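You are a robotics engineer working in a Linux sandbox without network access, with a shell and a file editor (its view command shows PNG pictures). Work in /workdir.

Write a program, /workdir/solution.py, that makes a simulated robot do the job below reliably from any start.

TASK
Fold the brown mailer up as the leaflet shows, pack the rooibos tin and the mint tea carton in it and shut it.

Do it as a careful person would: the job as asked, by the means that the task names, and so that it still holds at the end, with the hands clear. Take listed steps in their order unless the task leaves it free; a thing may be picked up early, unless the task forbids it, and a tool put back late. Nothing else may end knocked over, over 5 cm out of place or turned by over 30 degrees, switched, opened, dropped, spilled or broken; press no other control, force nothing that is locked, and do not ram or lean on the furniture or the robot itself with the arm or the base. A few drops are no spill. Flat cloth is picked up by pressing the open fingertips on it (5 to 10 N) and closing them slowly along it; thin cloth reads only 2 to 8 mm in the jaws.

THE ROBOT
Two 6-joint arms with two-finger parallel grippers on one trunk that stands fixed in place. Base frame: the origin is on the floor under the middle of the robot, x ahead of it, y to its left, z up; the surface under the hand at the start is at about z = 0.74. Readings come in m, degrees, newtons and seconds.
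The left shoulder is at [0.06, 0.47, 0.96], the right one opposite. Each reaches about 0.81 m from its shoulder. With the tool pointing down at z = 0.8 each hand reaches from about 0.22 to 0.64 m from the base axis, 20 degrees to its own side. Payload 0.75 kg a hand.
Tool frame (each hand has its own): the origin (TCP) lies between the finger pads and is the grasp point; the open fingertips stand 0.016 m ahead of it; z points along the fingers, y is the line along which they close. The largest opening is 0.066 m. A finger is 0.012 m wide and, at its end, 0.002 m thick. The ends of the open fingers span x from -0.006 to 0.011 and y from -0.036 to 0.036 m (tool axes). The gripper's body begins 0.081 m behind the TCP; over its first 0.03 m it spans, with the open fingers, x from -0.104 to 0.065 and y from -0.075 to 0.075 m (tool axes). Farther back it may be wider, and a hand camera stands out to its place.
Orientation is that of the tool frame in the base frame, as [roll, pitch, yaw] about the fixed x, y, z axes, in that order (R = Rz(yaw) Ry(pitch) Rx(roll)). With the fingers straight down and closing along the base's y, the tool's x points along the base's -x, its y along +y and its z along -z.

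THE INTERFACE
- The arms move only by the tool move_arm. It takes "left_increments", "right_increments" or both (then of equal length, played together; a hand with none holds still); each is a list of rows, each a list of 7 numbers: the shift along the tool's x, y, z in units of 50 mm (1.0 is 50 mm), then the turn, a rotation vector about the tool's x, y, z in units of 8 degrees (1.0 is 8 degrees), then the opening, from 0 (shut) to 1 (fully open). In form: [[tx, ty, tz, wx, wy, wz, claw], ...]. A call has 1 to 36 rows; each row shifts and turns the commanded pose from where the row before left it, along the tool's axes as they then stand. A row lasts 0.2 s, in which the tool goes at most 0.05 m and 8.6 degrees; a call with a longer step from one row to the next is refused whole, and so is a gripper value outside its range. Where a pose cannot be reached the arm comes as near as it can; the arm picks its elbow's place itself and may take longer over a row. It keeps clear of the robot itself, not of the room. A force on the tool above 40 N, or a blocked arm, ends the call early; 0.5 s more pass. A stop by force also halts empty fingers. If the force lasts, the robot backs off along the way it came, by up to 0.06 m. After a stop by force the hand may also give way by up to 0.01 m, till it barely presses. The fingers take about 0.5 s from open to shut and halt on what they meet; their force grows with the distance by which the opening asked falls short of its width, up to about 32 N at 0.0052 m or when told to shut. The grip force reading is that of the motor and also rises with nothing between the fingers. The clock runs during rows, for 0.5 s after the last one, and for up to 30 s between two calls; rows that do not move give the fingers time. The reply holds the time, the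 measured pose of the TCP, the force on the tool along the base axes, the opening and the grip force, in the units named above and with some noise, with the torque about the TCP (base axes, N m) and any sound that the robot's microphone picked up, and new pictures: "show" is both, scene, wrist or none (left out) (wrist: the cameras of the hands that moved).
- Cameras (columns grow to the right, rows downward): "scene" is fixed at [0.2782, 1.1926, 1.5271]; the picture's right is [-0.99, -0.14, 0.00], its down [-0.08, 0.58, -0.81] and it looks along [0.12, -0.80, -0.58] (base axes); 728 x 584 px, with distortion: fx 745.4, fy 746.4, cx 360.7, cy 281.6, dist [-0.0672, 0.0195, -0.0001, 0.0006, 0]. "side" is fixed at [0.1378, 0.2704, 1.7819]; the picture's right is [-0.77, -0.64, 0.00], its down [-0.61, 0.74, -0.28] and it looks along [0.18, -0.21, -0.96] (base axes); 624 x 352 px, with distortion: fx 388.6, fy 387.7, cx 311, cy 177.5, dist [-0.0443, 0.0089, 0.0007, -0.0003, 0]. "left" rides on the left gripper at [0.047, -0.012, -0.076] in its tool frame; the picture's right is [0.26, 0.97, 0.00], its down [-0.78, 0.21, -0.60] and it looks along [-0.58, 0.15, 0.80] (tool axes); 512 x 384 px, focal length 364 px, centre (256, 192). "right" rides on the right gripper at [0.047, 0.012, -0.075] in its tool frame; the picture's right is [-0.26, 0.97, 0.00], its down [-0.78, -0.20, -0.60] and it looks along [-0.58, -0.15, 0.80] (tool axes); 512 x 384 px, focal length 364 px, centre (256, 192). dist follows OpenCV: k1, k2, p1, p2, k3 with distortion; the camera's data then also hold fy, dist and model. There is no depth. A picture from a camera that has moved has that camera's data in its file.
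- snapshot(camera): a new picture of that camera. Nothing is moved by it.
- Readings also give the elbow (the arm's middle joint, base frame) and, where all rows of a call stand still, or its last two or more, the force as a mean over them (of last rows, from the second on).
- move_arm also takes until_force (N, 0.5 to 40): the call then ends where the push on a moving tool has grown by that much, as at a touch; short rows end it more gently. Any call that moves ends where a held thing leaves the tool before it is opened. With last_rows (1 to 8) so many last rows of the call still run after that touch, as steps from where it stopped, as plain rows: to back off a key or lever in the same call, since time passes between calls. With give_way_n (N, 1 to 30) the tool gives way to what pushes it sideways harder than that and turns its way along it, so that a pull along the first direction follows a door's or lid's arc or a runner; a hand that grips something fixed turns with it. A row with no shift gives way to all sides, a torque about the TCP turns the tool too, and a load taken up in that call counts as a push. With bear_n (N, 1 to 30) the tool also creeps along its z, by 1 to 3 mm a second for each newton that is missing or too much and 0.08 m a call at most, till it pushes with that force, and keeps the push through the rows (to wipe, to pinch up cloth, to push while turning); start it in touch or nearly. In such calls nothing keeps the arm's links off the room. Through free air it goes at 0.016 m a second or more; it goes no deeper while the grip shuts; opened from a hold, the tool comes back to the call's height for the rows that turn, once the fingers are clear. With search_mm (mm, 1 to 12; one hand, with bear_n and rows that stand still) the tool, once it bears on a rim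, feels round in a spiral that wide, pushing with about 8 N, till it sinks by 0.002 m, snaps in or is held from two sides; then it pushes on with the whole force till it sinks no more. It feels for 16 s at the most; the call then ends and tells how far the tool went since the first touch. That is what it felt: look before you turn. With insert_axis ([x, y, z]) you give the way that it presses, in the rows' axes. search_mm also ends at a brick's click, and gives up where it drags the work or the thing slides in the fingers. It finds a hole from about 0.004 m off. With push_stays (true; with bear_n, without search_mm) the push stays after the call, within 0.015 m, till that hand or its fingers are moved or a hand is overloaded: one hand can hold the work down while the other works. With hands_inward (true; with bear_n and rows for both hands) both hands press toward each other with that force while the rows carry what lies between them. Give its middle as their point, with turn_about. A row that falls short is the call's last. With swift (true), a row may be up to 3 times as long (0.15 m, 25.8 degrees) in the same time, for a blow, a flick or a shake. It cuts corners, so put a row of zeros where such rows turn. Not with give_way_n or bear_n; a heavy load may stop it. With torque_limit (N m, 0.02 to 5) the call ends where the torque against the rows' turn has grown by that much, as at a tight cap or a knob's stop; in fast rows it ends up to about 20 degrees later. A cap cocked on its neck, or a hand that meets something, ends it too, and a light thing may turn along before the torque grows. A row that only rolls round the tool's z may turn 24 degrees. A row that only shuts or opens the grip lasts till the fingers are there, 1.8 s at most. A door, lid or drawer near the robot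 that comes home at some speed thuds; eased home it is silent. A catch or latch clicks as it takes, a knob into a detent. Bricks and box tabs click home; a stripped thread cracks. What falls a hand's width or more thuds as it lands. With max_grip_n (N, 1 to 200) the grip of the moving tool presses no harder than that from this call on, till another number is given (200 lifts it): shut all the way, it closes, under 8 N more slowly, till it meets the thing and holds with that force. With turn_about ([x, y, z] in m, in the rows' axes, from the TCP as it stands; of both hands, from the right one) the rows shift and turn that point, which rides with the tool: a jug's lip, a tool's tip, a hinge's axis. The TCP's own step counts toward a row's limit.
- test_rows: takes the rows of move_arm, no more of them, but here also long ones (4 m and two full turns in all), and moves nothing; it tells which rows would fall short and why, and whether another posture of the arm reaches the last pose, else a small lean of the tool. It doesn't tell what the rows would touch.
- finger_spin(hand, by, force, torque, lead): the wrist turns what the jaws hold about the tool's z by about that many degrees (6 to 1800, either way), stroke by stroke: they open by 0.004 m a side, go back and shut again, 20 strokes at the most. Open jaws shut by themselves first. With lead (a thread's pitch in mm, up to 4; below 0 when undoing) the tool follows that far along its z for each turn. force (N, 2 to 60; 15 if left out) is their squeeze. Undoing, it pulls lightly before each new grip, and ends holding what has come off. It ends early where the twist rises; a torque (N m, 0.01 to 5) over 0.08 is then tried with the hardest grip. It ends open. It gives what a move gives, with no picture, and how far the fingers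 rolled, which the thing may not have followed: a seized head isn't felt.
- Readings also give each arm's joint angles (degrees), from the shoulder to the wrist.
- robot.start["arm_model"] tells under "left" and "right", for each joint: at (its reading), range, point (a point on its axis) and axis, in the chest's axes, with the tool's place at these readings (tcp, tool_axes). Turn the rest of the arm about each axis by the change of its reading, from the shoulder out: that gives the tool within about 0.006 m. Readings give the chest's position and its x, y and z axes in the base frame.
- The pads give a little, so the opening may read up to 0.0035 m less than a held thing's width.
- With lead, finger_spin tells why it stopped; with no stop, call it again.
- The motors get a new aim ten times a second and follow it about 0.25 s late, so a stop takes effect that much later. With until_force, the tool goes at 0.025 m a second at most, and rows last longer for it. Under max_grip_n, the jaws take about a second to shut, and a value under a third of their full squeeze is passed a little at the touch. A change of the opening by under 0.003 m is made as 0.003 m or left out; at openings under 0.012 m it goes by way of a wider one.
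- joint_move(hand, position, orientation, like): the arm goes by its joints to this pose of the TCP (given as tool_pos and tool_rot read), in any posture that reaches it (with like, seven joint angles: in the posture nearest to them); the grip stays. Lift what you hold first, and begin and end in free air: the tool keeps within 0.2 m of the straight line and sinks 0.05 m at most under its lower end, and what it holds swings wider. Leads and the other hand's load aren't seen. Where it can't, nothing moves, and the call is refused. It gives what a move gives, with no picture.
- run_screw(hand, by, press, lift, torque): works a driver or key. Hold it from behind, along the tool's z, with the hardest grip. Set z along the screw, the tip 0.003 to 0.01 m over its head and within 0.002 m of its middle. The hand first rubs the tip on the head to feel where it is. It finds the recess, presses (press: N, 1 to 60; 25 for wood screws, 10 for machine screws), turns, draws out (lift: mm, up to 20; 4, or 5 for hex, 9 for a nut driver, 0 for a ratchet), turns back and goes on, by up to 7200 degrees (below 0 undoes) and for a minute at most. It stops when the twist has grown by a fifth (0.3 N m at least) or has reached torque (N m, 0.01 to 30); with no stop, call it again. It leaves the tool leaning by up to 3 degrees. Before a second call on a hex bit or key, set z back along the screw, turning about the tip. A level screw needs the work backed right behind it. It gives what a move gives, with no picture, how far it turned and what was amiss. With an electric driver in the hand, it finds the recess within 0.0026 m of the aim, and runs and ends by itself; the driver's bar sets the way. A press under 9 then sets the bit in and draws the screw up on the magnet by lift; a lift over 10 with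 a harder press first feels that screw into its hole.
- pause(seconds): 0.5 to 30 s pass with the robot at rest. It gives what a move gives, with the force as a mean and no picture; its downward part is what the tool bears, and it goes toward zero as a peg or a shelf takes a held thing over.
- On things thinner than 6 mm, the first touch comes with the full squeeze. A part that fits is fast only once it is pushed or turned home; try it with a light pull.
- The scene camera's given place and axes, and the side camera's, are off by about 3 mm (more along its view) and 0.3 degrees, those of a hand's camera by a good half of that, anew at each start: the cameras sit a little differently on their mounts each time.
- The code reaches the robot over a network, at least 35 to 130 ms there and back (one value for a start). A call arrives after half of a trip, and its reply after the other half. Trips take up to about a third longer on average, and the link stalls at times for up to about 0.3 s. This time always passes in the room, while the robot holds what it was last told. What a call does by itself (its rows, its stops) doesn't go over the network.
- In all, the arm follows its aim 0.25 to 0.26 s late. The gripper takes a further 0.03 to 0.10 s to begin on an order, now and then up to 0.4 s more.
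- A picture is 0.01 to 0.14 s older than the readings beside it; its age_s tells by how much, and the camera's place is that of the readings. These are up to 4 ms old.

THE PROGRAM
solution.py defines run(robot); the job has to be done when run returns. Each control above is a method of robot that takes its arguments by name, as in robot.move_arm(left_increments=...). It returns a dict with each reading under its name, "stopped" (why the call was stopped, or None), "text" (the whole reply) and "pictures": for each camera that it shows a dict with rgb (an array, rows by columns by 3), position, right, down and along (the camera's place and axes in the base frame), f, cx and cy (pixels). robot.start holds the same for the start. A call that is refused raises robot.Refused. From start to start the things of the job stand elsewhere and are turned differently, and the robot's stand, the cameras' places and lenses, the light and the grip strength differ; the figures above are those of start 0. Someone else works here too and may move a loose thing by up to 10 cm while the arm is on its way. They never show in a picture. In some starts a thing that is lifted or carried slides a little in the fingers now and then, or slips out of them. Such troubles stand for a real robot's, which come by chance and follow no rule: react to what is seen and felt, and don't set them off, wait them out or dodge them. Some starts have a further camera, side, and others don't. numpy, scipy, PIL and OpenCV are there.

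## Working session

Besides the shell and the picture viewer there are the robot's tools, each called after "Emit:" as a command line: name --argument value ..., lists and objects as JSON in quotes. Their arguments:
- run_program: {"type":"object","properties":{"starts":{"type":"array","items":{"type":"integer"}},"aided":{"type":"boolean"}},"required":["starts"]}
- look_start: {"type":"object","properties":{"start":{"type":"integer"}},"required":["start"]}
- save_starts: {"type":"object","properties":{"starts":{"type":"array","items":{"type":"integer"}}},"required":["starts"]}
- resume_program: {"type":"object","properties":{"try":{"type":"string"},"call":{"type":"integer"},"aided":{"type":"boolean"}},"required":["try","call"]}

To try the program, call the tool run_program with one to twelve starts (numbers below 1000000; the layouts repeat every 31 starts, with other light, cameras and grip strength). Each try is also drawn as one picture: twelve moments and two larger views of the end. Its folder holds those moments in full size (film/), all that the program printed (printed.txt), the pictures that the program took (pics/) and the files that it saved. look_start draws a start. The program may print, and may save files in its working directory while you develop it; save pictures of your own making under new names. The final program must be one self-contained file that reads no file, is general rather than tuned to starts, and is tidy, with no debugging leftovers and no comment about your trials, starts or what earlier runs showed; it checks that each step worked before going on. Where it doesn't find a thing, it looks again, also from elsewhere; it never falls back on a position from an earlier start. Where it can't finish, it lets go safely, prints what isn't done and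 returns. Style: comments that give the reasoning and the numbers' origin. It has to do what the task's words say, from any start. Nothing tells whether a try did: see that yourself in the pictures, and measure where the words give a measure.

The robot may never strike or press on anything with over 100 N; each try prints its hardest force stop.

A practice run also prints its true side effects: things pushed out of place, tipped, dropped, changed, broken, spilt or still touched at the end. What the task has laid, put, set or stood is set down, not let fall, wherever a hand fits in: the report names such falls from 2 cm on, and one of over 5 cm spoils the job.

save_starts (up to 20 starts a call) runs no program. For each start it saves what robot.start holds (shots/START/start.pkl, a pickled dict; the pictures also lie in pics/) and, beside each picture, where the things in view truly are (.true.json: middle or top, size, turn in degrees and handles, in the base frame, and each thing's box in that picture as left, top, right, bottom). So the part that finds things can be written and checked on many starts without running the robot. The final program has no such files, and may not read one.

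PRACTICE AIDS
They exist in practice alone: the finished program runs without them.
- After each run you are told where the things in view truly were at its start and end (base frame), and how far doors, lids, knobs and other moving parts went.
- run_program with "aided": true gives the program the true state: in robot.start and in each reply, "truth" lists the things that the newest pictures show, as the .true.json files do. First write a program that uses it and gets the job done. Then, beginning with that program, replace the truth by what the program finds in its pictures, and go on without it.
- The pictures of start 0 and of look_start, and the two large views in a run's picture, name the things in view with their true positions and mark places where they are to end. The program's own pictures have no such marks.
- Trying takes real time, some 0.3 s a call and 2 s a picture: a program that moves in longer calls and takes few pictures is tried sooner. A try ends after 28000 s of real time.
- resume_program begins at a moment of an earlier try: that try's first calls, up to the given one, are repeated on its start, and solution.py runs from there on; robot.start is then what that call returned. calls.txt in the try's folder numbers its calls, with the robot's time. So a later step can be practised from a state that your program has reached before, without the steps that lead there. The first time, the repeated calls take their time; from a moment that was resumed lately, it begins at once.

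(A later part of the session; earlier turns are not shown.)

```bash
cd /workdir && cat dev/steps.py
```

```text
def PAD(w=.066,k=1): return np.array([.003,k*w/2,.0164])
def cs(a): return np.cos(np.radians(a)),np.sin(np.radians(a))
def card(**deg): return fold(np.radians([deg.get(n,deg.get(n[:-1],0)) for n in FLAPS]))
def level(az): return np.array([*cs(az),0])
SHOW='both'
class Hand:
    """One arm, spoken to in the box's frame as if it were the left one."""
    def __init__(s,b,h): s.b,s.h,s.a=b,h,b.arm[h]; s.S='L' if h=='left' else 'R'
    def world(s,T): return s.b.W.box()@sided(s.h,T)
    def box(s,T): return sided(s.h,inv(s.b.W.box())@T)
    def vec(s,F): return np.asarray(F,float)*[1,sign(s.h),1]@s.b.W.box()[:3,:3].T
    @property
    def now(s): return s.box(s.a.now)
    @property
    def aim(s): return s.box(s.a.aim)
    def line(s,Ts,w=None,push=None,**kw):
        return s.a.line([s.world(T) for T in (Ts if isinstance(Ts,list) else [Ts])],None if w is None else w/.066,push=None if push is None else s.vec(push),**kw)
    def swing(s,T,w=None,**kw): return s.a.swing(s.world(T),None if w is None else w/.066,**kw)
    def stay(s,n=1,w=None,after=None): return s.a.stay(n,None if w is None else w/.066,after)
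    def run(s,rows,tag='',**kw): return s.b.run(**{s.h:rows},tag=tag,**{'show':SHOW,**kw})
def press(H,T,force=20):
    H.run(H.line(T,push=-force*Z,after=H.line([shifted(T,Z*.006),T],v=.01)),'press')
def let_go(H,*Ts):
    H.run(H.line(list(Ts),after=H.line(H.aim,push=NONE)),'let go')
def pry_pose(edge,out,k,z,gap=.005,lean=8): return at(np.r_[edge,z]+level(out)*gap,tilt(out+180,lean,out-90*k),PAD(.066,k))
def pry(H,edge,out,k,r,top=45,force=7,lean=8):
    o=level(out); T=pry_pose(edge,out,k,0,-.004,lean)
    rows=H.line([pry_pose(edge,out,k,z,.006,lean) for z in (.006,0)],.066,push=[NONE,-4*Z],v=.006)
    H.run(H.stay(2,after=H.line(T,push=-4*Z-o*force,v=.003,after=H.stay(1,after=rows))),'feel')
    d=(apply(H.now,PAD(.066,k))-np.r_[edge,0]); print('    edge at',(d*1e3).round(1)); T=pry_pose(edge,out,k,0,d@o-.001,lean)
    rows=H.line(T,push=-Z-o*force)
    for a in np.r_[1,4,np.arange(9,top+1,6)]:
        c,s=cs(a); rows=H.line(shifted(T,o*r*(c-1)+Z*r*s),push=-force*(o*c+Z*s)+1.5*(Z*c-o*s),after=rows)
    H.run(H.stay(10,after=rows),'pry')
    H.run(H.line([shifted(H.aim,o*.012),shifted(H.aim,o*.035)],push=NONE),'free')
def lid_grip(a,u,y,gam,eps,w,off=0):
    M=card(back=a)['lid']; (cg,sg),(ce,se)=cs(gam),cs(eps); n=M[:3,2]
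    return at(apply(M,[.0565+u,y,-THICK/2-off]),frame(-(ce*(cg*M[:3,1]+sg*M[:3,0])+se*n),y=n*ce-se*M[:3,1]),PAD(w,-1))
WATCH=pose([0,.25,.12],tilt(-90,25,-90))
def watch(b,L,R,sigma=None,**deg):
    b.run(left=L.stay(2,after=L.swing(WATCH,.066)),right=R.stay(2,after=R.swing(WATCH,.066)),tag='watch',show='both'); see(b,**deg)
def see(b,loose=.006,**deg):
    b.W.loosen(loose,loose*400); b.W.expect(8,**deg); b.look(SIDES)
    print('    est',' '.join(f'{n}={b.W.angle(n):.0f}' for n in FLAPS if abs(b.W.angle(n))>1.5))
def drag(H,T,to,force=12):
    """Press the card with both open fingertips at T and slide it until the box lies at the pose to."""
    b=H.b; press(H,T,force); A=H.world(T); D=to@inv(b.W.box()); E=D@A; way=unit(E[:3,3]-A[:3,3])
    b.run(**{H.h:H.a.line(E,push=force*(.4*way-Z),v=.012,turn=3)},tag='drag')
    b.W.x[b.W.BOX]=*to[:2,3],np.arctan2(to[1,0],to[0,0])
SWEEP=np.array([(72,-17,20,40),(42,-16,15,40),(43,-3,15,40),(41,13,16,40),(32,27,19,37),(18,37,28,30),(2,40,36,24),(-14,38,37,23)])
def ear_poses(b,wall):
    k=1 if wall=='back' else -1; lean=lambda dy:1/np.tan(np.radians(np.interp(dy,[18,41],[89,b.W.angle(wall)])))
    return lambda dy,n,z,slope,w=50:at(np.array([k*(56.5+z*lean(dy)-n+w/2),95+dy,z])/1e3,tilt(-90,90-(slope if k>0 else 40),-90),TIP)
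def fold_ear(H,wall):
    b=H.b; P=ear_poses(b,wall); dy,n,z,slope=SWEEP[-1]
    H.run(H.line([P(*p) for p in SWEEP[:2]],.05,v=.015),'behind')
    H.run(H.line([P(*p) for p in SWEEP[2:5]],v=.006),'sweep')
    H.run(H.line([P(*p) for p in SWEEP[5:]],v=.006),'sweep')
    rows=None
    for t in np.linspace(1,0,8)[1:]: rows=H.line(P(dy,n*t,z,slope,50*t),.05*t,after=rows)
    H.run(H.stay(15,after=rows),'pinch')
    H.run(H.line([P(10,36,z,slope,60),P(70,36,z+10,slope+8,60)],v=.015,after=H.line(P(dy,36,z,slope,60),.06,v=.002)),'out')
HOLD=at([-.012,.02,.003],tilt(0,0,180),TIP)
def hold(H,T,force=24):
    press(H,T,force)
    for _ in range(2):
        m=H.a.now[:3,0]@H.a.moment; print('    lever',round(m,2))
        if abs(m)<.4: break
        H.b.run(**{H.h:H.a.stay(1,after=H.a.line(H.a.aim@pose(TIP,rv(X,m/.8))@pose(-TIP)))},tag='level')
def up(T,z=.05,y=0,x=0): return shifted(T,np.array([x,y,z]))
ROLL=np.array([(0,20,45,-100,0),(15,33,45,-100,0),(30,43,45,-105,0),(48,52,38,-128,0),(68,62,28,-160,24),(84,76,22,-180,56),(90,95,19,-180,56),(91,120,15,-180,48),(91,145,10,-180,33),(91,165,6,-180,19),(91,180,4,-180,8)])
def roll_pose(a,psi,lean,yaw,w,x=-.012):
    M=card(outer=a,top=psi/2,inner=psi/2)['innerL']; c,s=cs(max(a+psi,65)); off=np.interp(a+psi,[100,185,230],[.0052,.003,.0016])
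    p=apply(M,[x,.2286,0])+np.array([0,off*s-.017*c,-off*c-.017*s]); R=tilt(-90,lean,yaw)
    return at(p,R,PAD(w/1e3,-np.sign(R[1,1])))
ROLL_HOLD=at([-.012,.042,.003],tilt(-90,12,180),TIP)
def leave(H): H.run(H.swing(WATCH,.066,after=H.line([H.aim,up(H.aim,.075),up(H.aim,.1,.1)],push=NONE)),'leave')
def lift(H,z=.02): H.run(H.line([H.aim,up(H.aim,z)],push=NONE),'lift')
def come(H,T,w): H.run(H.line(up(T,.03),after=H.line(up(T,.085),after=H.swing(up(T,.1,.1),w))),'come')
def ears(H):
    b=H.b; P=ear_poses(b,'front'); H.run(H.swing(up(P(*SWEEP[0]),.03),.05),'over'); fold_ear(H,'front')
    P=ear_poses(b,'back'); H.run(H.line([up(P(*SWEEP[0]),.03,.02)]),'over'); fold_ear(H,'back')
    H.run(H.swing(WATCH,.066),'watch')
def roll(H):
    edge=(-.012,.2286); H.run(H.swing(pry_pose(edge,90,-1,.03),.066),'over'); see(H.b)
    pry(H,edge,90,-1,.067,57); see(H.b,.002,**{'inner'+H.S:14,'top'+H.S:5})
    T=roll_pose(*ROLL[0]); H.run(H.line([up(T,.004,.025),up(T,0,.008),T],v=.008,after=H.swing(up(T,.05,.04),0)),'under')
    for i,j in ((0,2),(2,4),(4,6),(6,8),(8,10)):
        rows=None
        for t in np.arange(i,j,.25)+.25:
            k=[np.interp(t,np.arange(len(ROLL)),c) for c in ROLL.T]; rows=H.line(roll_pose(*k),k[4]/1e3,after=rows,v=.008)
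        H.run(rows,f'roll{j}')
    H.run(H.stay(15,0),'pinch')
    H.run(H.line(up(H.aim,.08),after=H.stay(3,.04)),'off')
```

```bash
cd /workdir && cat dev/ctl.py dev/base.py dev/devrun.py
```

```text
NONE=np.zeros(3); TIP=np.array([.003,0,.0164]); STIFF=np.degrees([2.8,4.6,4.0,1.4,.9,.3])
def lead(chain,q,way):
    """Degrees by which a joint's aim must lead it, going up (+1), down (-1) or standing (0)."""
    _,_,P=chain.fk(q,True); r=np.hypot(*(P[[2,4]]-P[1])[:,:2].T); load=(r[0]*.85+r[1]*1.25)*9.81-6.9
    up=np.array([.17,.75-.15*load,.45,.15,.1,.15]); down=np.array([-.17,-1.58-.25*load,-.48,-.22,-.38,-.12])
    return np.radians((up+down)/2+way*(up-down)/2)
class Arm:
    def __init__(s,name,start,world):
        s.name,s.chain,s.world=name,world.chain[name],world; s.read(start)
        s.cmd=read_pose(start,name); s.q=s.qm.copy(); s.way=np.zeros(6); s.trim=np.zeros(6); s.push=NONE; s.grip=round(s.width/.066,2)
    def read(s,r):
        s.qm=s.chain.ik(read_pose(r,s.name),read_q(r,s.name)); s.width=r[s.name+'_gripper_width']; s.force=np.array(r[s.name+'_contact_force']); s.moment=np.array(r[s.name+'_moment'])
    @property
    def off(s): return s.world.x[s.world.OFF[s.name]]
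    @property
    def now(s): return s.chain.fk(s.qm+s.off)
    @property
    def aim(s): return s.chain.fk(s.q+s.off)
    def last(s,rows): return rows[-1] if rows else (s.q,s.grip,s.push)
    def line(s,targets,grip=None,v=.025,turn=6,after=None,push=None):
        """Rows (joint angles, opening, force to exert) along straight lines through the given true poses."""
        out=list(after or []); q,g,F=s.last(out); g=g if grip is None else grip; A=s.chain.fk(q+s.off); q=q+s.off
        targets=targets if isinstance(targets,list) else [targets]
        for B,G in zip(targets,np.broadcast_to(F if push is None else push,(len(targets),3))):
            d,a=gap(A,B); n=max(1,int(np.ceil(max(d/v,a/turn,np.linalg.norm(G-F)/5)-1e-6)))
            for k in range(n):
                T=between(A,B,(k+1)/n); q=s.chain.ik(T,q)
                if gap(s.chain.fk(q),T)[0]>2e-4 or s.chain.room(q-s.off)<2: raise Failed(f'{s.name} hand cannot reach {T[:3,3].round(3)} {np.degrees(q).round()}')
                out.append((q-s.off,g,F+(G-F)*(k+1)/n))
            A,F=B,G
        return out
    def swing(s,T,grip=None,v=.04,after=None):
        """Rows to a pose, by even turns of the joints; slower toward the end so that the arm does not overrun."""
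        out=list(after or []); q0,g,_=s.last(out); g=g if grip is None else grip
        q1=s.chain.posture(T)-s.off
        if gap(s.chain.fk(q1+s.off),T)[0]>2e-4 or s.chain.room(q1)<2: raise Failed(f'{s.name} hand cannot reach {T[:3,3].round(3)} {np.degrees(q1).round()}')
        F=[s.chain.fk(q0+(q1-q0)*t) for t in np.linspace(0,1,9)]; n=int(np.ceil(8*max(max(d/v,a/7) for d,a in map(gap,F,F[1:]))))
        steps=np.cumsum([.5]+[1]*max(n-1,0)+[.5,.2]); return out+[(q0+(q1-q0)*t/steps[-1],g,NONE) for t in steps]
    def stay(s,n=1,grip=None,after=None):
        out=list(after or []); q,g,F=s.last(out); return out+[(q,g if grip is None else grip,F)]*n
    def poses(s,rows):
        """The poses to command so that the joints, held back by their friction and their load, pass through the rows."""
        out=[]; there=(s.q if s.push.any() else s.qm).copy(); A=s.cmd
        for q,g,F in rows:
            T,J,_=s.chain.fk(q,True); load,more=(J.T@np.r_[f,np.cross(T[:3,:3]@TIP,f)]/STIFF for f in (F,F-s.push))
            move=abs(q-there)>np.radians(.08); way=np.where(move,np.sign(q-there),np.where(abs(more)>np.radians(.08),np.sign(more),s.way))
            s.trim[way!=s.way]=0; s.way=way; there[move]=q[move]
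            B=s.chain.fk(q+lead(s.chain,q,s.way)+s.trim+load); d,a=gap(A,B); n=int(np.ceil(max(d/.049,a/7.9,1e-9)))
            out.append([(between(A,B,(k+1)/n),g) for k in range(n)]); A=B; s.q,s.grip,s.push=q,g,F
        return out
class Bot:
    def __init__(s,robot):
        s.robot=robot; s.r=robot.start; s.n=0; s.log=[]
        if STATE:
            s.__dict__.update(pickle.loads(STATE)); s.W=World({h:Chain(ARM[h]) for h in SIDES}); s.W.__dict__.update(s.w)
            s.arm={h:Arm(h,s.r,s.W) for h in SIDES}
            for h in SIDES: s.arm[h].__dict__.update(s.a[h])
        else:
            s.W=World({h:Chain(robot.start['arm_model'][h]) for h in SIDES}); s.arm={h:Arm(h,s.r,s.W) for h in SIDES}
        s.left,s.right=s.arm['left'],s.arm['right']
    def took(s,r,tag,hands=()):
        s.r=r; s.n+=1
        for a in s.arm.values(): a.read(r)
        B=inv(s.W.box())
        for h in hands:
            a=s.arm[h]; M=B@a.now; C=B@a.aim
            print(f"#{s.n} {tag} {h[0]}",*(M[:3,3]*1e3).round().astype(int),'e',*((M[:3,3]-C[:3,3])*1e3).round().astype(int),'F',*a.force.round().astype(int),f'w{a.width*1e3:.0f}',(r['stopped'] or '')[:60],end='| ')
        odd={k:v for k,v in r.items() if not k.startswith(('left_','right_','chest')) and k not in ('clock','text','pictures','truth','stopped') and 'allow a turn' not in k}
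        if odd: print('  ODD',odd)
        if r.get('truth') and r['pictures']: print(angles(r))
        elif hands: print()
        s.log.append(dict(tag=tag,r=r,n=s.n)); s.note()
    def note(s):
        if not s.log: return
        s.log[-1]['state']=pickle.dumps(dict(w={k:v for k,v in s.W.__dict__.items() if k!='chain'},a={h:{k:v for k,v in a.__dict__.items() if k not in ('chain','world')} for h,a in s.arm.items()},n=s.n,**{k:v for k,v in s.__dict__.items() if k.startswith('m_')}))
    def run(s,left=None,right=None,tag='',**kw):
        plans={h:list(p) for h,p in (('left',left),('right',right)) if p}; n=max(map(len,plans.values()))
        s.check(plans,n,tag)
        P={h:s.arm[h].poses(p+[p[-1]]*(n-len(p))) for h,p in plans.items()}; flat={h:[] for h in P}
        for i in range(n):
            m=max(len(P[h][i]) for h in P)
            for h in P: flat[h]+=P[h][i]+[P[h][i][-1]]*(m-len(P[h][i]))
        n=len(next(iter(flat.values())))
        for i in range(0,n,36):
            args=dict(kw)
            if i+36<n: args.pop('show',None)
            for h in P:
                a=s.arm[h]; args[h+'_increments']=rows=[]
                for B,g in flat[h][i:i+36]: rows.append(row(a.cmd,B,g)); a.cmd=B
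            r=s.robot.move_arm(**args); s.took(r,tag,P if i+36>=n or r['stopped'] else ())
            if r['stopped'] or any('out of reach' in k for k in r): raise Failed(f"stopped: {r['stopped']}")
        return r
    def check(s,plans,n,tag):
        worst={}
        for i in range(n):
            H=[]
            for h,a in s.arm.items():
                q,g,_=plans[h][min(i,len(plans[h])-1)] if h in plans else a.last([]); T=a.chain.fk(q+a.off); H+=[T,g*.066]
                p=apply(T,hand_points(g*.066)); d=np.maximum(p[:,0]-.178,np.maximum(p[:,2]-.833,.783-p[:,2])).min()
                worst[h+' stand']=min(worst.get(h+' stand',1),d); worst[h+' table']=min(worst.get(h+' table',1),p[:len(BULK)*len(_CORNERS),2].min()-TABLE)
            worst['hands']=min(worst.get('hands',1),spacing(*H))
        for k,d in worst.items():
            if d<.008: print(f'   CLOSE {tag}: {k} {d*1e3:.0f}')
            if d<-.002: raise Failed(f'{tag}: {k} would collide {s.W.x[36:39]}')
    def views(s,names=None):
        return [s.W.view(n,p,*((s.arm[n].qm,s.arm[n].width) if n in SIDES else ())) for n,p in s.r['pictures'].items() if names is None or n in names]
    def look(s,names=None,wide=False):
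        out=[s.W.look([v],wide) for v in s.views(names)]; print('    look',out,(s.W.x[s.W.BOX]*[1e3,1e3,57.3]).round(1)); s.note(); return out
    def settle(s,hands,tol=.0012,n=3,**kw):
        for _ in range(n):
            P={}
            for h in hands:
                a=s.arm[h]
                if gap(a.now,a.aim)[0]>tol:
                    e=a.q-a.qm; a.trim+=.7*e*(np.sign(e)==a.way); P[h]=a.stay(1)
            if not P: break
            s.run(**P,tag='settle',**kw)
    def calibrate(s):
        W=s.W; V=s.views()
        for v in V:
            if v.name in SIDES: W.mount_from_fingers(v)
        F=[v for v in V if v.name not in SIDES]; W.find_blank(F)
        for v in F: W.look([v])
        for k,(p,az,deg,yaw) in enumerate(CAL):
            B=W.box(); P={h:s.arm[h].stay(2,after=s.arm[h].swing(B@sided(h,pose(p,tilt(az,deg,yaw))),1)) for h in SIDES}
            s.run(**P,show='wrist',tag='cal'); s.look(wide=k<2)
CAL=[((-.04,.16,.2),0,0,-20),((.02,.17,.13),180,20,-10),((-.04,.14,.09),0,0,10),((.02,.2,.1),-90,20,-20),((-.01,.21,.13),0,0,-75),((.08,.18,.13),0,0,-125)]
import numpy as np, cv2, pickle, time
from scipy.spatial.transform import Rotation as Rot
np.set_printoptions(precision=4, suppress=True, linewidth=200)
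SIDES=('left','right')
X,Y,Z=np.eye(3)
def pose(p,R=np.eye(3)):
    T=np.eye(4); T[:3,:3]=R; T[:3,3]=p; return T
def unit(v):
    v=np.asarray(v,float); return v/np.linalg.norm(v)
def frame(z,x=None,y=None):
    z=unit(z)
    if x is not None:
        x=unit(np.asarray(x,float)-z*np.dot(x,z)); y=np.cross(z,x)
    else:
        y=unit(np.asarray(y,float)-z*np.dot(y,z)); x=np.cross(y,z)
    return np.array([x,y,z]).T
def rv(axis,deg): return cv2.Rodrigues(unit(axis)*np.radians(deg))[0]
def rotvec(R): return Rot.from_matrix(R).as_rotvec()
DOWN=frame([0,0,-1],x=[-1,0,0])
def read_pose(r,s): return pose(r[s+'_tool_pos'],Rot.from_euler('xyz',r[s+'_tool_rot'],degrees=True).as_matrix())
def between(A,B,t):
    return pose(A[:3,3]*(1-t)+B[:3,3]*t,A[:3,:3]@cv2.Rodrigues(rotvec(A[:3,:3].T@B[:3,:3])*t)[0])
def gap(A,B):
    return np.linalg.norm(A[:3,3]-B[:3,3]),np.degrees(np.linalg.norm(rotvec(A[:3,:3].T@B[:3,:3])))
def row(A,B,g):
    D=np.linalg.inv(A)@B
    return [*(D[:3,3]/0.05),*(np.degrees(rotvec(D[:3,:3]))/8),float(g)]
def at(p,R,tip): return pose(np.asarray(p,float)-R@np.asarray(tip,float),R)
def mirror(T):
    M=np.diag([1,-1,1.]); return pose(M@T[:3,3],M@T[:3,:3]@M)
def sided(h,T): return T if h=='left' else mirror(T)
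def other(h): return 'right' if h=='left' else 'left'
def tilt(az,deg,yaw):
    """Fingers down, turned by yaw, then leant by deg so that they point toward azimuth az."""
    return rv([np.sin(np.radians(az)),-np.cos(np.radians(az)),0],deg)@rv(Z,yaw)@DOWN
def shifted(T,d): return pose(T[:3,3]+d,T[:3,:3])
class Failed(Exception): pass
def short(n): return ''.join(w[0] for w in n.replace('brown mailer ','').split())
TRUE={'front wall':'front','back wall':'back','lid':'lid','lid flap':'tuck','tuck flap':'tuck'}
for _s,_S in (('left','L'),('right','R')): TRUE.update({f'{_s} front ear':'fear'+_S,f'{_s} back ear':'bear'+_S,f'{_s} lid wing':'wing'+_S,f'{_s} outer wall':'outer'+_S,f'{_s} wall top':'top'+_S,f'{_s} inner wall':'inner'+_S})
def true_angles(r): return {TRUE.get(t['name'][13:],t['name']):t['now'] for t in r.get('truth',[]) if 'now' in t and t['name'].startswith('brown')}
def angles(r):
    m={t['name']:t for t in r.get('truth',[])}.get('brown mailer')
    return (f"T {m['centre'][0]*1e3:.0f} {m['centre'][1]*1e3:.0f} {m['yaw']+90:.0f}{' TILT%d'%m['tilt'] if m['tilt'] else ''} " if m else 'T ')+' '.join(f"{k}={t:.0f}" for k,t in sorted(true_angles(r).items()) if abs(t)>1.5)
import sys, traceback
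def run(robot):
    old=sys.stdout; sys.stdout=open('out.txt','w'); b=None
    try: b=Bot(robot); job(b)
    except Exception as e: print('EXC',repr(e)[:200],[f'{f.name}:{f.lineno}' for f in traceback.extract_tb(e.__traceback__)][1:6])
    finally:
        if b: pickle.dump(b.log,open('log.pkl','wb'))
        sys.stdout.close(); sys.stdout=old
```

```bash
cd /workdir && cat dev/card.py dev/kin.py && cat dev/e21.py dev/e22.py && cat tools/clr.py tools/env.py tools/pics.py tools/o.sh tools/mk.py
```

```text
THICK=0.0028
def _arc(cx,cy,r,a0,a1,n=5): return [(cx+r*np.cos(a),cy+r*np.sin(a)) for a in np.radians(np.linspace(a0,a1,n))]
def _sym(half): return half+[(x,-y) for x,y in half[::-1]]
def make_panels():
    P={}
    P['base']=(None,None,None,_sym([(-56.5,98.3),(56.5,98.3)]))
    P['front']=('base',(-56.5,0),(0,1),_sym(_arc(-119,0,10,0,90)+[(-119,95),(-56.5,95)]))
    P['back']=('base',(56.5,0),(0,-1),_sym([(56.5,95),(119.5,95)]))
    P['lid']=('back',(119.5,0),(0,-1),_sym([(119.5,88),(229.2,88)]))
    P['tuck']=('lid',(229.2,0),(0,-1),_sym([(229.2,83.3)]+_arc(268,65.3,18,90,0)))
    for n,s in (('L',1),('R',-1)):
        m=lambda pts:[(x,s*y) for x,y in pts]
        ear=[(59,95),(59,142.7),(63,146.6),(101,146.6),(115.6,120.5),(117.5,95)]
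        P['fear'+n]=('front',(0,95*s),(s,0),m([(-x,y) for x,y in ear]))
        P['bear'+n]=('back',(0,95*s),(s,0),m(ear))
        P['wing'+n]=('lid',(0,87*s),(s,0),m([(121.7,88),(126,101),(137.5,115.7),(152.5,130),(168.7,141.3),(204.5,141.3),(223,88)]))
        P['outer'+n]=('base',(0,98.3*s),(s,0),m([(-57.5,98.3),(-57.5,161.4),(57.5,161.4),(57.5,98.3)]))
        P['top'+n]=('outer'+n,(0,161.4*s),(s,0),m([(-53.3,161.4),(-53.1,168.1),(53.1,168.1),(53.3,161.4)]))
        P['inner'+n]=('top'+n,(0,168.1*s),(s,0),m([(-53.1,168.1),(-51,228.6),(-40,228.6),(-38,231.6),(-21,231.6),(-19,228.6),(19,228.6),(21,231.6),(38,231.6),(40,228.6),(51,228.6),(53.1,168.1)]))
    return P
PANELS=make_panels()
SLOTS=[[(x*18,s*89.5),(x*41,s*89.5),(x*41,s*93.5),(x*18,s*93.5)] for x in (1,-1) for s in (1,-1)]
class Chain:
    J=[0,1,3,4,5,6]
    def __init__(s,m,chest=(0,0,0.96)):
        s.at=np.radians(np.array(m['at'])[s.J]); s.lim=np.radians(np.array(m['range'])[s.J])
        s.pt=np.array(m['point'])[s.J]+chest; s.ax=np.array([unit(m['axis'][j]) for j in s.J])
        U,_,V=np.linalg.svd(np.array(m['tool_axes']).T)
        s.T0=pose(np.array(m['tcp'])+chest,U@V)
        s.K=np.array([[[0,-a[2],a[1]],[a[2],0,-a[0]],[-a[1],a[0],0]] for a in s.ax]); s.K2=s.K@s.K
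    def fk(s,q,full=False):
        d=(q-s.at)[:,None,None]; Rs=np.eye(3)+np.sin(d)*s.K+(1-np.cos(d))*s.K2
        R=np.eye(3); p=np.zeros(3); P=np.empty((6,3)); A=np.empty((6,3))
        for i in range(6):
            P[i]=R@s.pt[i]+p; A[i]=R@s.ax[i]; R=R@Rs[i]; p=P[i]-R@s.pt[i]
        T=pose(p,R)@s.T0
        if not full: return T
        return T,np.vstack([np.cross(A,T[:3,3]-P).T,A.T]),P
    def ik(s,T,q,n=40):
        q=np.array(q,float)
        for _ in range(n):
            C,J,_=s.fk(q,True)
            e=np.r_[T[:3,3]-C[:3,3],rotvec(T[:3,:3]@C[:3,:3].T)]
            if np.abs(e).max()<1e-6: break
            d=J.T@np.linalg.solve(J@J.T+1e-6*np.eye(6),e)
            q+=d*min(1,0.4/np.abs(d).max())
        return q
    def posture(s,T):
        """Joint angles for a pose with the elbow up and the wrist bent down."""
        w=T[:3,3]-.2*T[:3,2]-s.pt[0]; a=-np.arctan2(w[1],w[0]); q=np.array([a,.5,1.4,0,1.2,0])
        q[5]=min(np.radians(np.arange(-180,180,60)),key=lambda r:gap(s.fk(np.r_[q[:5],r]),T)[1])
        q=s.ik(T,q)
        if q[4]<0: q[3:]=q[3]+np.pi,-q[4],q[5]+np.pi
        return (q+np.pi)%(2*np.pi)-np.pi
    def room(s,q): return np.degrees(np.minimum(q-s.lim[:,0],s.lim[:,1]-q).min())
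def read_q(r,h): return np.radians(np.array(r[h+'_joint angles'])[Chain.J])
BULK=np.array([[(-35,-77,-112),(27,77,-70)],[(-35,-25,-215),(25,25,-112)],[(-112,-22,-150),(-35,22,-93)],[(27,-32,-97),(63,32,-72)]])/1e3
def hand_boxes(w):
    finger=np.array([[(-26,5,-70),(24,32,-40)],[(-18,3,-40),(17,22,-10)],[(-10,0,-10),(13,12,16)]])/1e3+[0,w/2,0]
    return np.concatenate([BULK,finger,np.sort(finger*[1,-1,1],1)])
_CORNERS=np.array([p for p in np.ndindex(4,4,4) if sum(v in (0,3) for v in p)>=2])/3
def hand_points(w):
    b=hand_boxes(w); return (b[:,None,0]+_CORNERS*(b[:,1]-b[:,0])[:,None]).reshape(-1,3)
def spacing(A,wa,B,wb):
    """Least distance between two hands."""
    def one(A,wa,B,wb):
        D=np.linalg.inv(B)@A; p=(hand_points(wa)@D[:3,:3].T+D[:3,3])[:,None]; b=hand_boxes(wb)
        return np.maximum(b[:,0]-p,p-b[:,1]).max(2).min()
    return min(one(A,wa,B,wb),one(B,wb,A,wa))
def job(b):
    L,R=Hand(b,'left'),Hand(b,'right')
    ears(R); b.W.expect(3,fearR=98,bearR=98,back=81)
    lift(L); L.run(L.line(up(ROLL_HOLD,.02),0),'shift'); press(L,ROLL_HOLD,22)
    roll(R); R.run(R.swing(WATCH,.066),'watch')
def job(b):
    L,R=Hand(b,'left'),Hand(b,'right'); H=R
    lift(L,.04); L.run(L.line(up(L.aim,.06,.1)),'away')
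    H.run(H.stay(5),'ease',max_grip_n=7); T=H.now
    for f in (8,16,22,28): H.run(H.stay(2,after=H.line(T,push=-f*Z)),f'down{f}')
    H.run(H.stay(5),'more',max_grip_n=12)
    H.run(H.stay(5),'more',max_grip_n=16)
    H.run(H.line(H.now,push=NONE),'unload')
    H.run(H.stay(3,.04),'open',max_grip_n=200)
# exec after env.py: clearance of a hand (box frame poses) against card, table, stand, other hand; simple renderer
from scipy.spatial import ConvexHull
def _bx(x,y,z): return np.array([(a,b,c) for a in x for b in y for c in z],float)
def hand_parts(w):
    w=w*500; P={}
    for n,k in (('f+',1),('f-',-1)):
        P[n]=np.vstack([_bx((-1.7,7.8),(w,w+3.3),(16.4,)),_bx((-18.2,17.4),(w+4.5,w+22.6),(-30,)),_bx((-26,24),(w+5,w+32),(-55,-70))])*[1,k,1]
    P['rail']=_bx((-35,27),(-77,77),(-112,-70)); P['motor']=_bx((-35,25),(-25,25),(-215,-112)); P['dummy']=_bx((-112,-35),(-22,22),(-150,-93)); P['cam']=_bx((27,63),(-32,32),(-97,-72))
    return {n:p/1e3 for n,p in P.items()}
_HC={}
def hand_geo(w):
    k=round(w*1e3)
    if k not in _HC:
        G={}
        for n,p in hand_parts(k/1e3).items():
            H=ConvexHull(p); E={tuple(sorted((s[i],s[i-1]))) for s in H.simplices for i in range(3)}
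            pts=np.vstack([np.linspace(p[a],p[b],int(np.linalg.norm(p[a]-p[b])/(.003 if n[0]=='f' else .008))+2) for a,b in E])
            G[n]=(p,np.unique(H.equations.round(6),axis=0),pts,H)
        _HC[k]=G
    return _HC[k]
_PP={n:np.vstack([np.linspace(a,b,int(np.linalg.norm(a-b)/.002)+2) for a,b in zip(p,np.roll(p,-1,0))]) for n,p in OUTLINE.items()}
def state(**deg):
    d=dict(deg)
    for k in list(d):
        if k not in FLAPS:
            for s in 'LR': d.setdefault(k+s,d[k])
    return fold(np.radians([d.get(n,0) for n in FLAPS]))
CH={h:Chain(start(23)['arm_model'][h]) for h in SIDES}
def clear(h,T,w,S,B,oth=None):
    """dict (part,thing)->mm"""
    G=hand_geo(w); out={}; I=inv(T)
    for n,(p,eq,pts,_) in G.items():
        Q=apply(T,pts); out[n,'table']=Q[:,2].min(); A=apply(B,Q)
        out[n,'stand']=np.maximum(A[:,0]-.178,np.maximum(A[:,2]-.833,.783-A[:,2])).min()
        for m,M in S.items():
            q=apply(inv(M),Q); N,c=SIDES_OF[m]; d1=np.hypot(np.maximum((q[:,:2]@N.T-c).max(1),0),np.maximum(abs(q[:,2])-THICK/2,0)).min()
            e=apply(I@M,_PP[m]); d2=(e@eq[:,:3].T+eq[:,3]).max(1).min()-THICK/2
            ins=(q[:,:2]@N.T-c).max(1)<0
            if d1<.002 and ins.any() and q[ins,2].min()<0<q[ins,2].max(): d1=-min(-q[ins,2].min(),q[ins,2].max())-THICK/2
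            out[n,m]=min(d1,d2) if d2<.002 else d1
        if oth is not None:
            J=inv(oth[0]); q=apply(J,Q); out[n,'other']=min((q@e2[:,:3].T+e2[:,3]).max(1).min() for _,e2,_,_ in hand_geo(oth[1]).values())
    return {k:v*1e3 for k,v in out.items()}
def reach(h,T,B):
    q=CH[h].posture(B@T); ok=gap(CH[h].fk(q),B@T)[0]<1e-4
    return (CH[h].room(q) if ok else -99),np.degrees(q).round()
def report(h,T,w,S,B,oth=None,n=5,tag=''):
    c=clear(h,T,w,S,B,oth); r,q=reach(h,T,B)
    print(tag,f'room {r:.0f} q',q.astype(int),' '.join(f'{a}/{m}:{v:.0f}' for (a,m),v in sorted(c.items(),key=lambda t:t[1])[:n]))
def render(S,hands,az=-150,el=30,size=420,span=.5,centre=(0,0,.07),B=None):
    f=-np.array([np.cos(np.radians(el))*np.cos(np.radians(az)),np.cos(np.radians(el))*np.sin(np.radians(az)),np.sin(np.radians(el))]); r=unit(np.cross(f,Z)); d=np.cross(f,r)
    im=np.full((size,size,3),(150,180,150),np.uint8); zb=np.full((size,size),9.); yy,xx=np.mgrid[:size,:size]
    def poly(P,col,edge=True):
        Q=(P-centre)@np.array([r,d,f]).T; u=Q[:,:2]/span*size+size/2; n=np.cross(Q[1]-Q[0],Q[-1]-Q[0]) if len(P)==3 else np.linalg.svd(Q-Q.mean(0))[2][2]; n=unit(n)
        if abs(n[2])<1e-3: return
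        m=np.zeros((size,size),np.uint8); cv2.fillPoly(m,[np.int32(u*8)],1,8,3)
        if edge: cv2.polylines(m,[np.int32(u*8)],True,2,1,8,3)
        z=Q[0,2]-(n[0]*((xx-size/2)*span/size-Q[0,0])+n[1]*((yy-size/2)*span/size-Q[0,1]))/n[2]; z=z.clip(Q[:,2].min(),Q[:,2].max()); k=(m>0)&(z<zb+1e-4)
        im[k]=np.array(col)*(.45+.55*abs(n@unit([.4,-.5,-.75]))); im[k&(m==2)]=(20,30,50); zb[k]=z[k]
    for n,M in S.items(): poly(apply(M,OUTLINE[n]),(110,170,230))
    if B is not None: poly(apply(inv(B),np.array([(.178,-.5,.833),(.178,.5,.833),(0,.5,.833),(0,-.5,.833)])),(90,90,90))
    for (T,w),col in zip(hands,((230,140,120),(120,140,240),(120,240,140))):
        for p,_,_,H in hand_geo(w).values():
            for s in H.simplices: poly(apply(T,p[s]),col,False)
    return im
def sheet(ims,path='/workdir/tmp/v.png',cols=3):
    ims=list(ims)+[ims[0]*0]*(-len(ims)%cols); cv2.imwrite(path,np.vstack([np.hstack(ims[i:i+cols]) for i in range(0,len(ims),cols)]))
import sys; sys.path.insert(0,'/workdir/tools')
STATE=None
for f in ('base','kin','card','sight','ctl','devrun'): exec(open(f'/workdir/dev/{f}.py').read())
from geo import project,rect,truth,start; from mont import mont; from plot import plot
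import glob
def load(run): return pickle.load(open(glob.glob(f'/workdir/runs/{run}*')[0]+'/log.pkl','rb'))
def views_of(W,r,names=None):
    return [W.view(n,p,*((W.chain[n].ik(read_pose(r,n),read_q(r,n)),r[n+'_gripper_width']) if n in SIDES else ())) for n,p in r['pictures'].items() if names is None or n in names]
def overlay(W,v,zoom=1.5,x=None,gamma=.8):
    im=cv2.resize((255*(v.pic['rgb'][...,::-1]/255.)**gamma).astype(np.uint8),None,fx=zoom,fy=zoom,interpolation=cv2.INTER_CUBIC)
    P,k,u,n,c=W.edges(v,W.x if x is None else x); e,ok=W.search(v,u,n,3)
    for p,g in zip(u,ok&(abs(e)<1.3)): cv2.circle(im,tuple(np.int32(((p+.5)*zoom-.5)*8)),8,(0,255,0) if g else (0,0,255),-1,cv2.LINE_AA,3)
    return im
def world_at(l,st):
    W=World({h:Chain(start(st%31)['arm_model'][h]) for h in SIDES}); W.__dict__.update(pickle.loads(l['state'])['w']); return W
def true_state(r,prev=None):
    """box pose (x,y,yaw rad) fitted to all pivots and middles, and hinge angles"""
    from scipy.optimize import least_squares
    A=dict(prev or {}); A.update(true_angles(r)); t={x['name']:x for x in r['truth']}; S=fold(np.radians([A.get(f,0) for f in FLAPS])); P=[];Q=[]
    for x in r['truth']:
        n=TRUE.get(x['name'][13:])
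        if n and 'pivot' in x and PANELS[n][0]=='base': P.append([PANELS[n][1][0]/1e3,PANELS[n][1][1]/1e3]); Q.append(x['pivot'][:2])
        if n and n.startswith('inner') : P.append(apply(S[n],[0,.199*(1 if n[-1]=='L' else -1),0])[:2]); Q.append(x['centre'][:2])
    m=t.get('brown mailer')
    if m is None: return None,A
    P.append([0,0]); Q.append(m['centre'][:2]); P,Q=np.array(P),np.array(Q)
    f=lambda x:np.r_[(P@rv(Z,np.degrees(x[2]))[:2,:2].T+x[:2]-Q).ravel(),.06*(x[2]-np.radians(m['yaw']+90))]
    return least_squares(f,[*m['centre'][:2],np.radians(m['yaw']+90)]).x,A
# usage: pics.py n:cam[,n:cam...] [cols] [zoom]  -> tmp/v.png from the latest run's log (cam l,r,s; s is cropped round the box)
import sys,pickle,glob,cv2,numpy as np
R=sorted(glob.glob('/workdir/runs/*/log.pkl'),key=lambda p:__import__('os').path.getmtime(p))[-1] if len(sys.argv)<5 else glob.glob(f'/workdir/runs/{sys.argv[4]}*/log.pkl')[0]
L={l['n']:l for l in pickle.load(open(R,'rb'))}; ims=[]; cols=int(sys.argv[2]) if len(sys.argv)>2 else 3; z=float(sys.argv[3]) if len(sys.argv)>3 else .8
for it in sys.argv[1].split(','):
    n,c=it.split(':'); l=L[int(n)]; p=l['r']['pictures'][dict(l='left',r='right',s='scene',d='side')[c]]; im=p['rgb'][...,::-1]
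    if c in 'sd':
        x=pickle.loads(l['state'])['w']['x']; d=np.array([x[36]+.02,x[37],.8])-p['position']; u=np.array([d@p['right'],d@p['down']])/(d@p['along'])*p['f']+[p['cx'],p['cy']]
        im=cv2.getRectSubPix(np.ascontiguousarray(im),(256,192),(float(u[0]),float(u[1])))
    im=cv2.resize((255*(im/255.)**.75).astype(np.uint8),(int(512*z),int(384*z)),interpolation=cv2.INTER_CUBIC); cv2.putText(im,f"{it} {l['tag']}",(4,14),0,.5,(0,255,255),1); ims.append(im)
ims+=[ims[0]*0]*(-len(ims)%cols); cv2.imwrite('/workdir/tmp/v.png',np.vstack([np.hstack(ims[i:i+cols]) for i in range(0,len(ims),cols)]))
R=$(sh /workdir/tools/last.sh); echo $R; awk '{i=index($0,"| T "); if(i>0){h=substr($0,1,i); n=split(substr($0,i+4),a," "); o=""; p=a[1]" "a[2]" "a[3]; if(p!=pp)o=" T "p; pp=p; for(k=4;k<=n;k++){split(a[k],kv,"="); d=kv[2]-L[kv[1]]; if(d>1.5||d<-1.5||kv[2]==""){o=o" "a[k]; L[kv[1]]=kv[2]}} print h o} else print}' $R/out.txt | cut -c1-${2:-200} | tail -n ${1:-80}
# usage: mk.py script[,script..] [try call]  -> solution.py (dev build, optional embedded state for resume)
import sys,pickle,glob
import numpy as np
src=''.join(open(f'/workdir/dev/{f}.py').read()+'\n' for f in ('base','kin','card','sight','ctl','devrun'))
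st=None; arm=None
if len(sys.argv)>2:
    R=glob.glob(f'/workdir/runs/{sys.argv[2]}*')[0]
    L=pickle.load(open(R+'/log.pkl','rb')); st=[l for l in L if l.get('n')==int(sys.argv[3])][-1]['state']
    arm=pickle.load(open(f"/workdir/shots/{int(R.split('start')[1].split('_')[0])%31}/start.pkl",'rb'))['arm_model']
open('/workdir/solution.py','w').write(src+f'STATE={st!r}\nARM={arm!r}\n'+''.join(open(f'/workdir/dev/{f}.py').read()+'\n' for f in sys.argv[1].split(',')))
```

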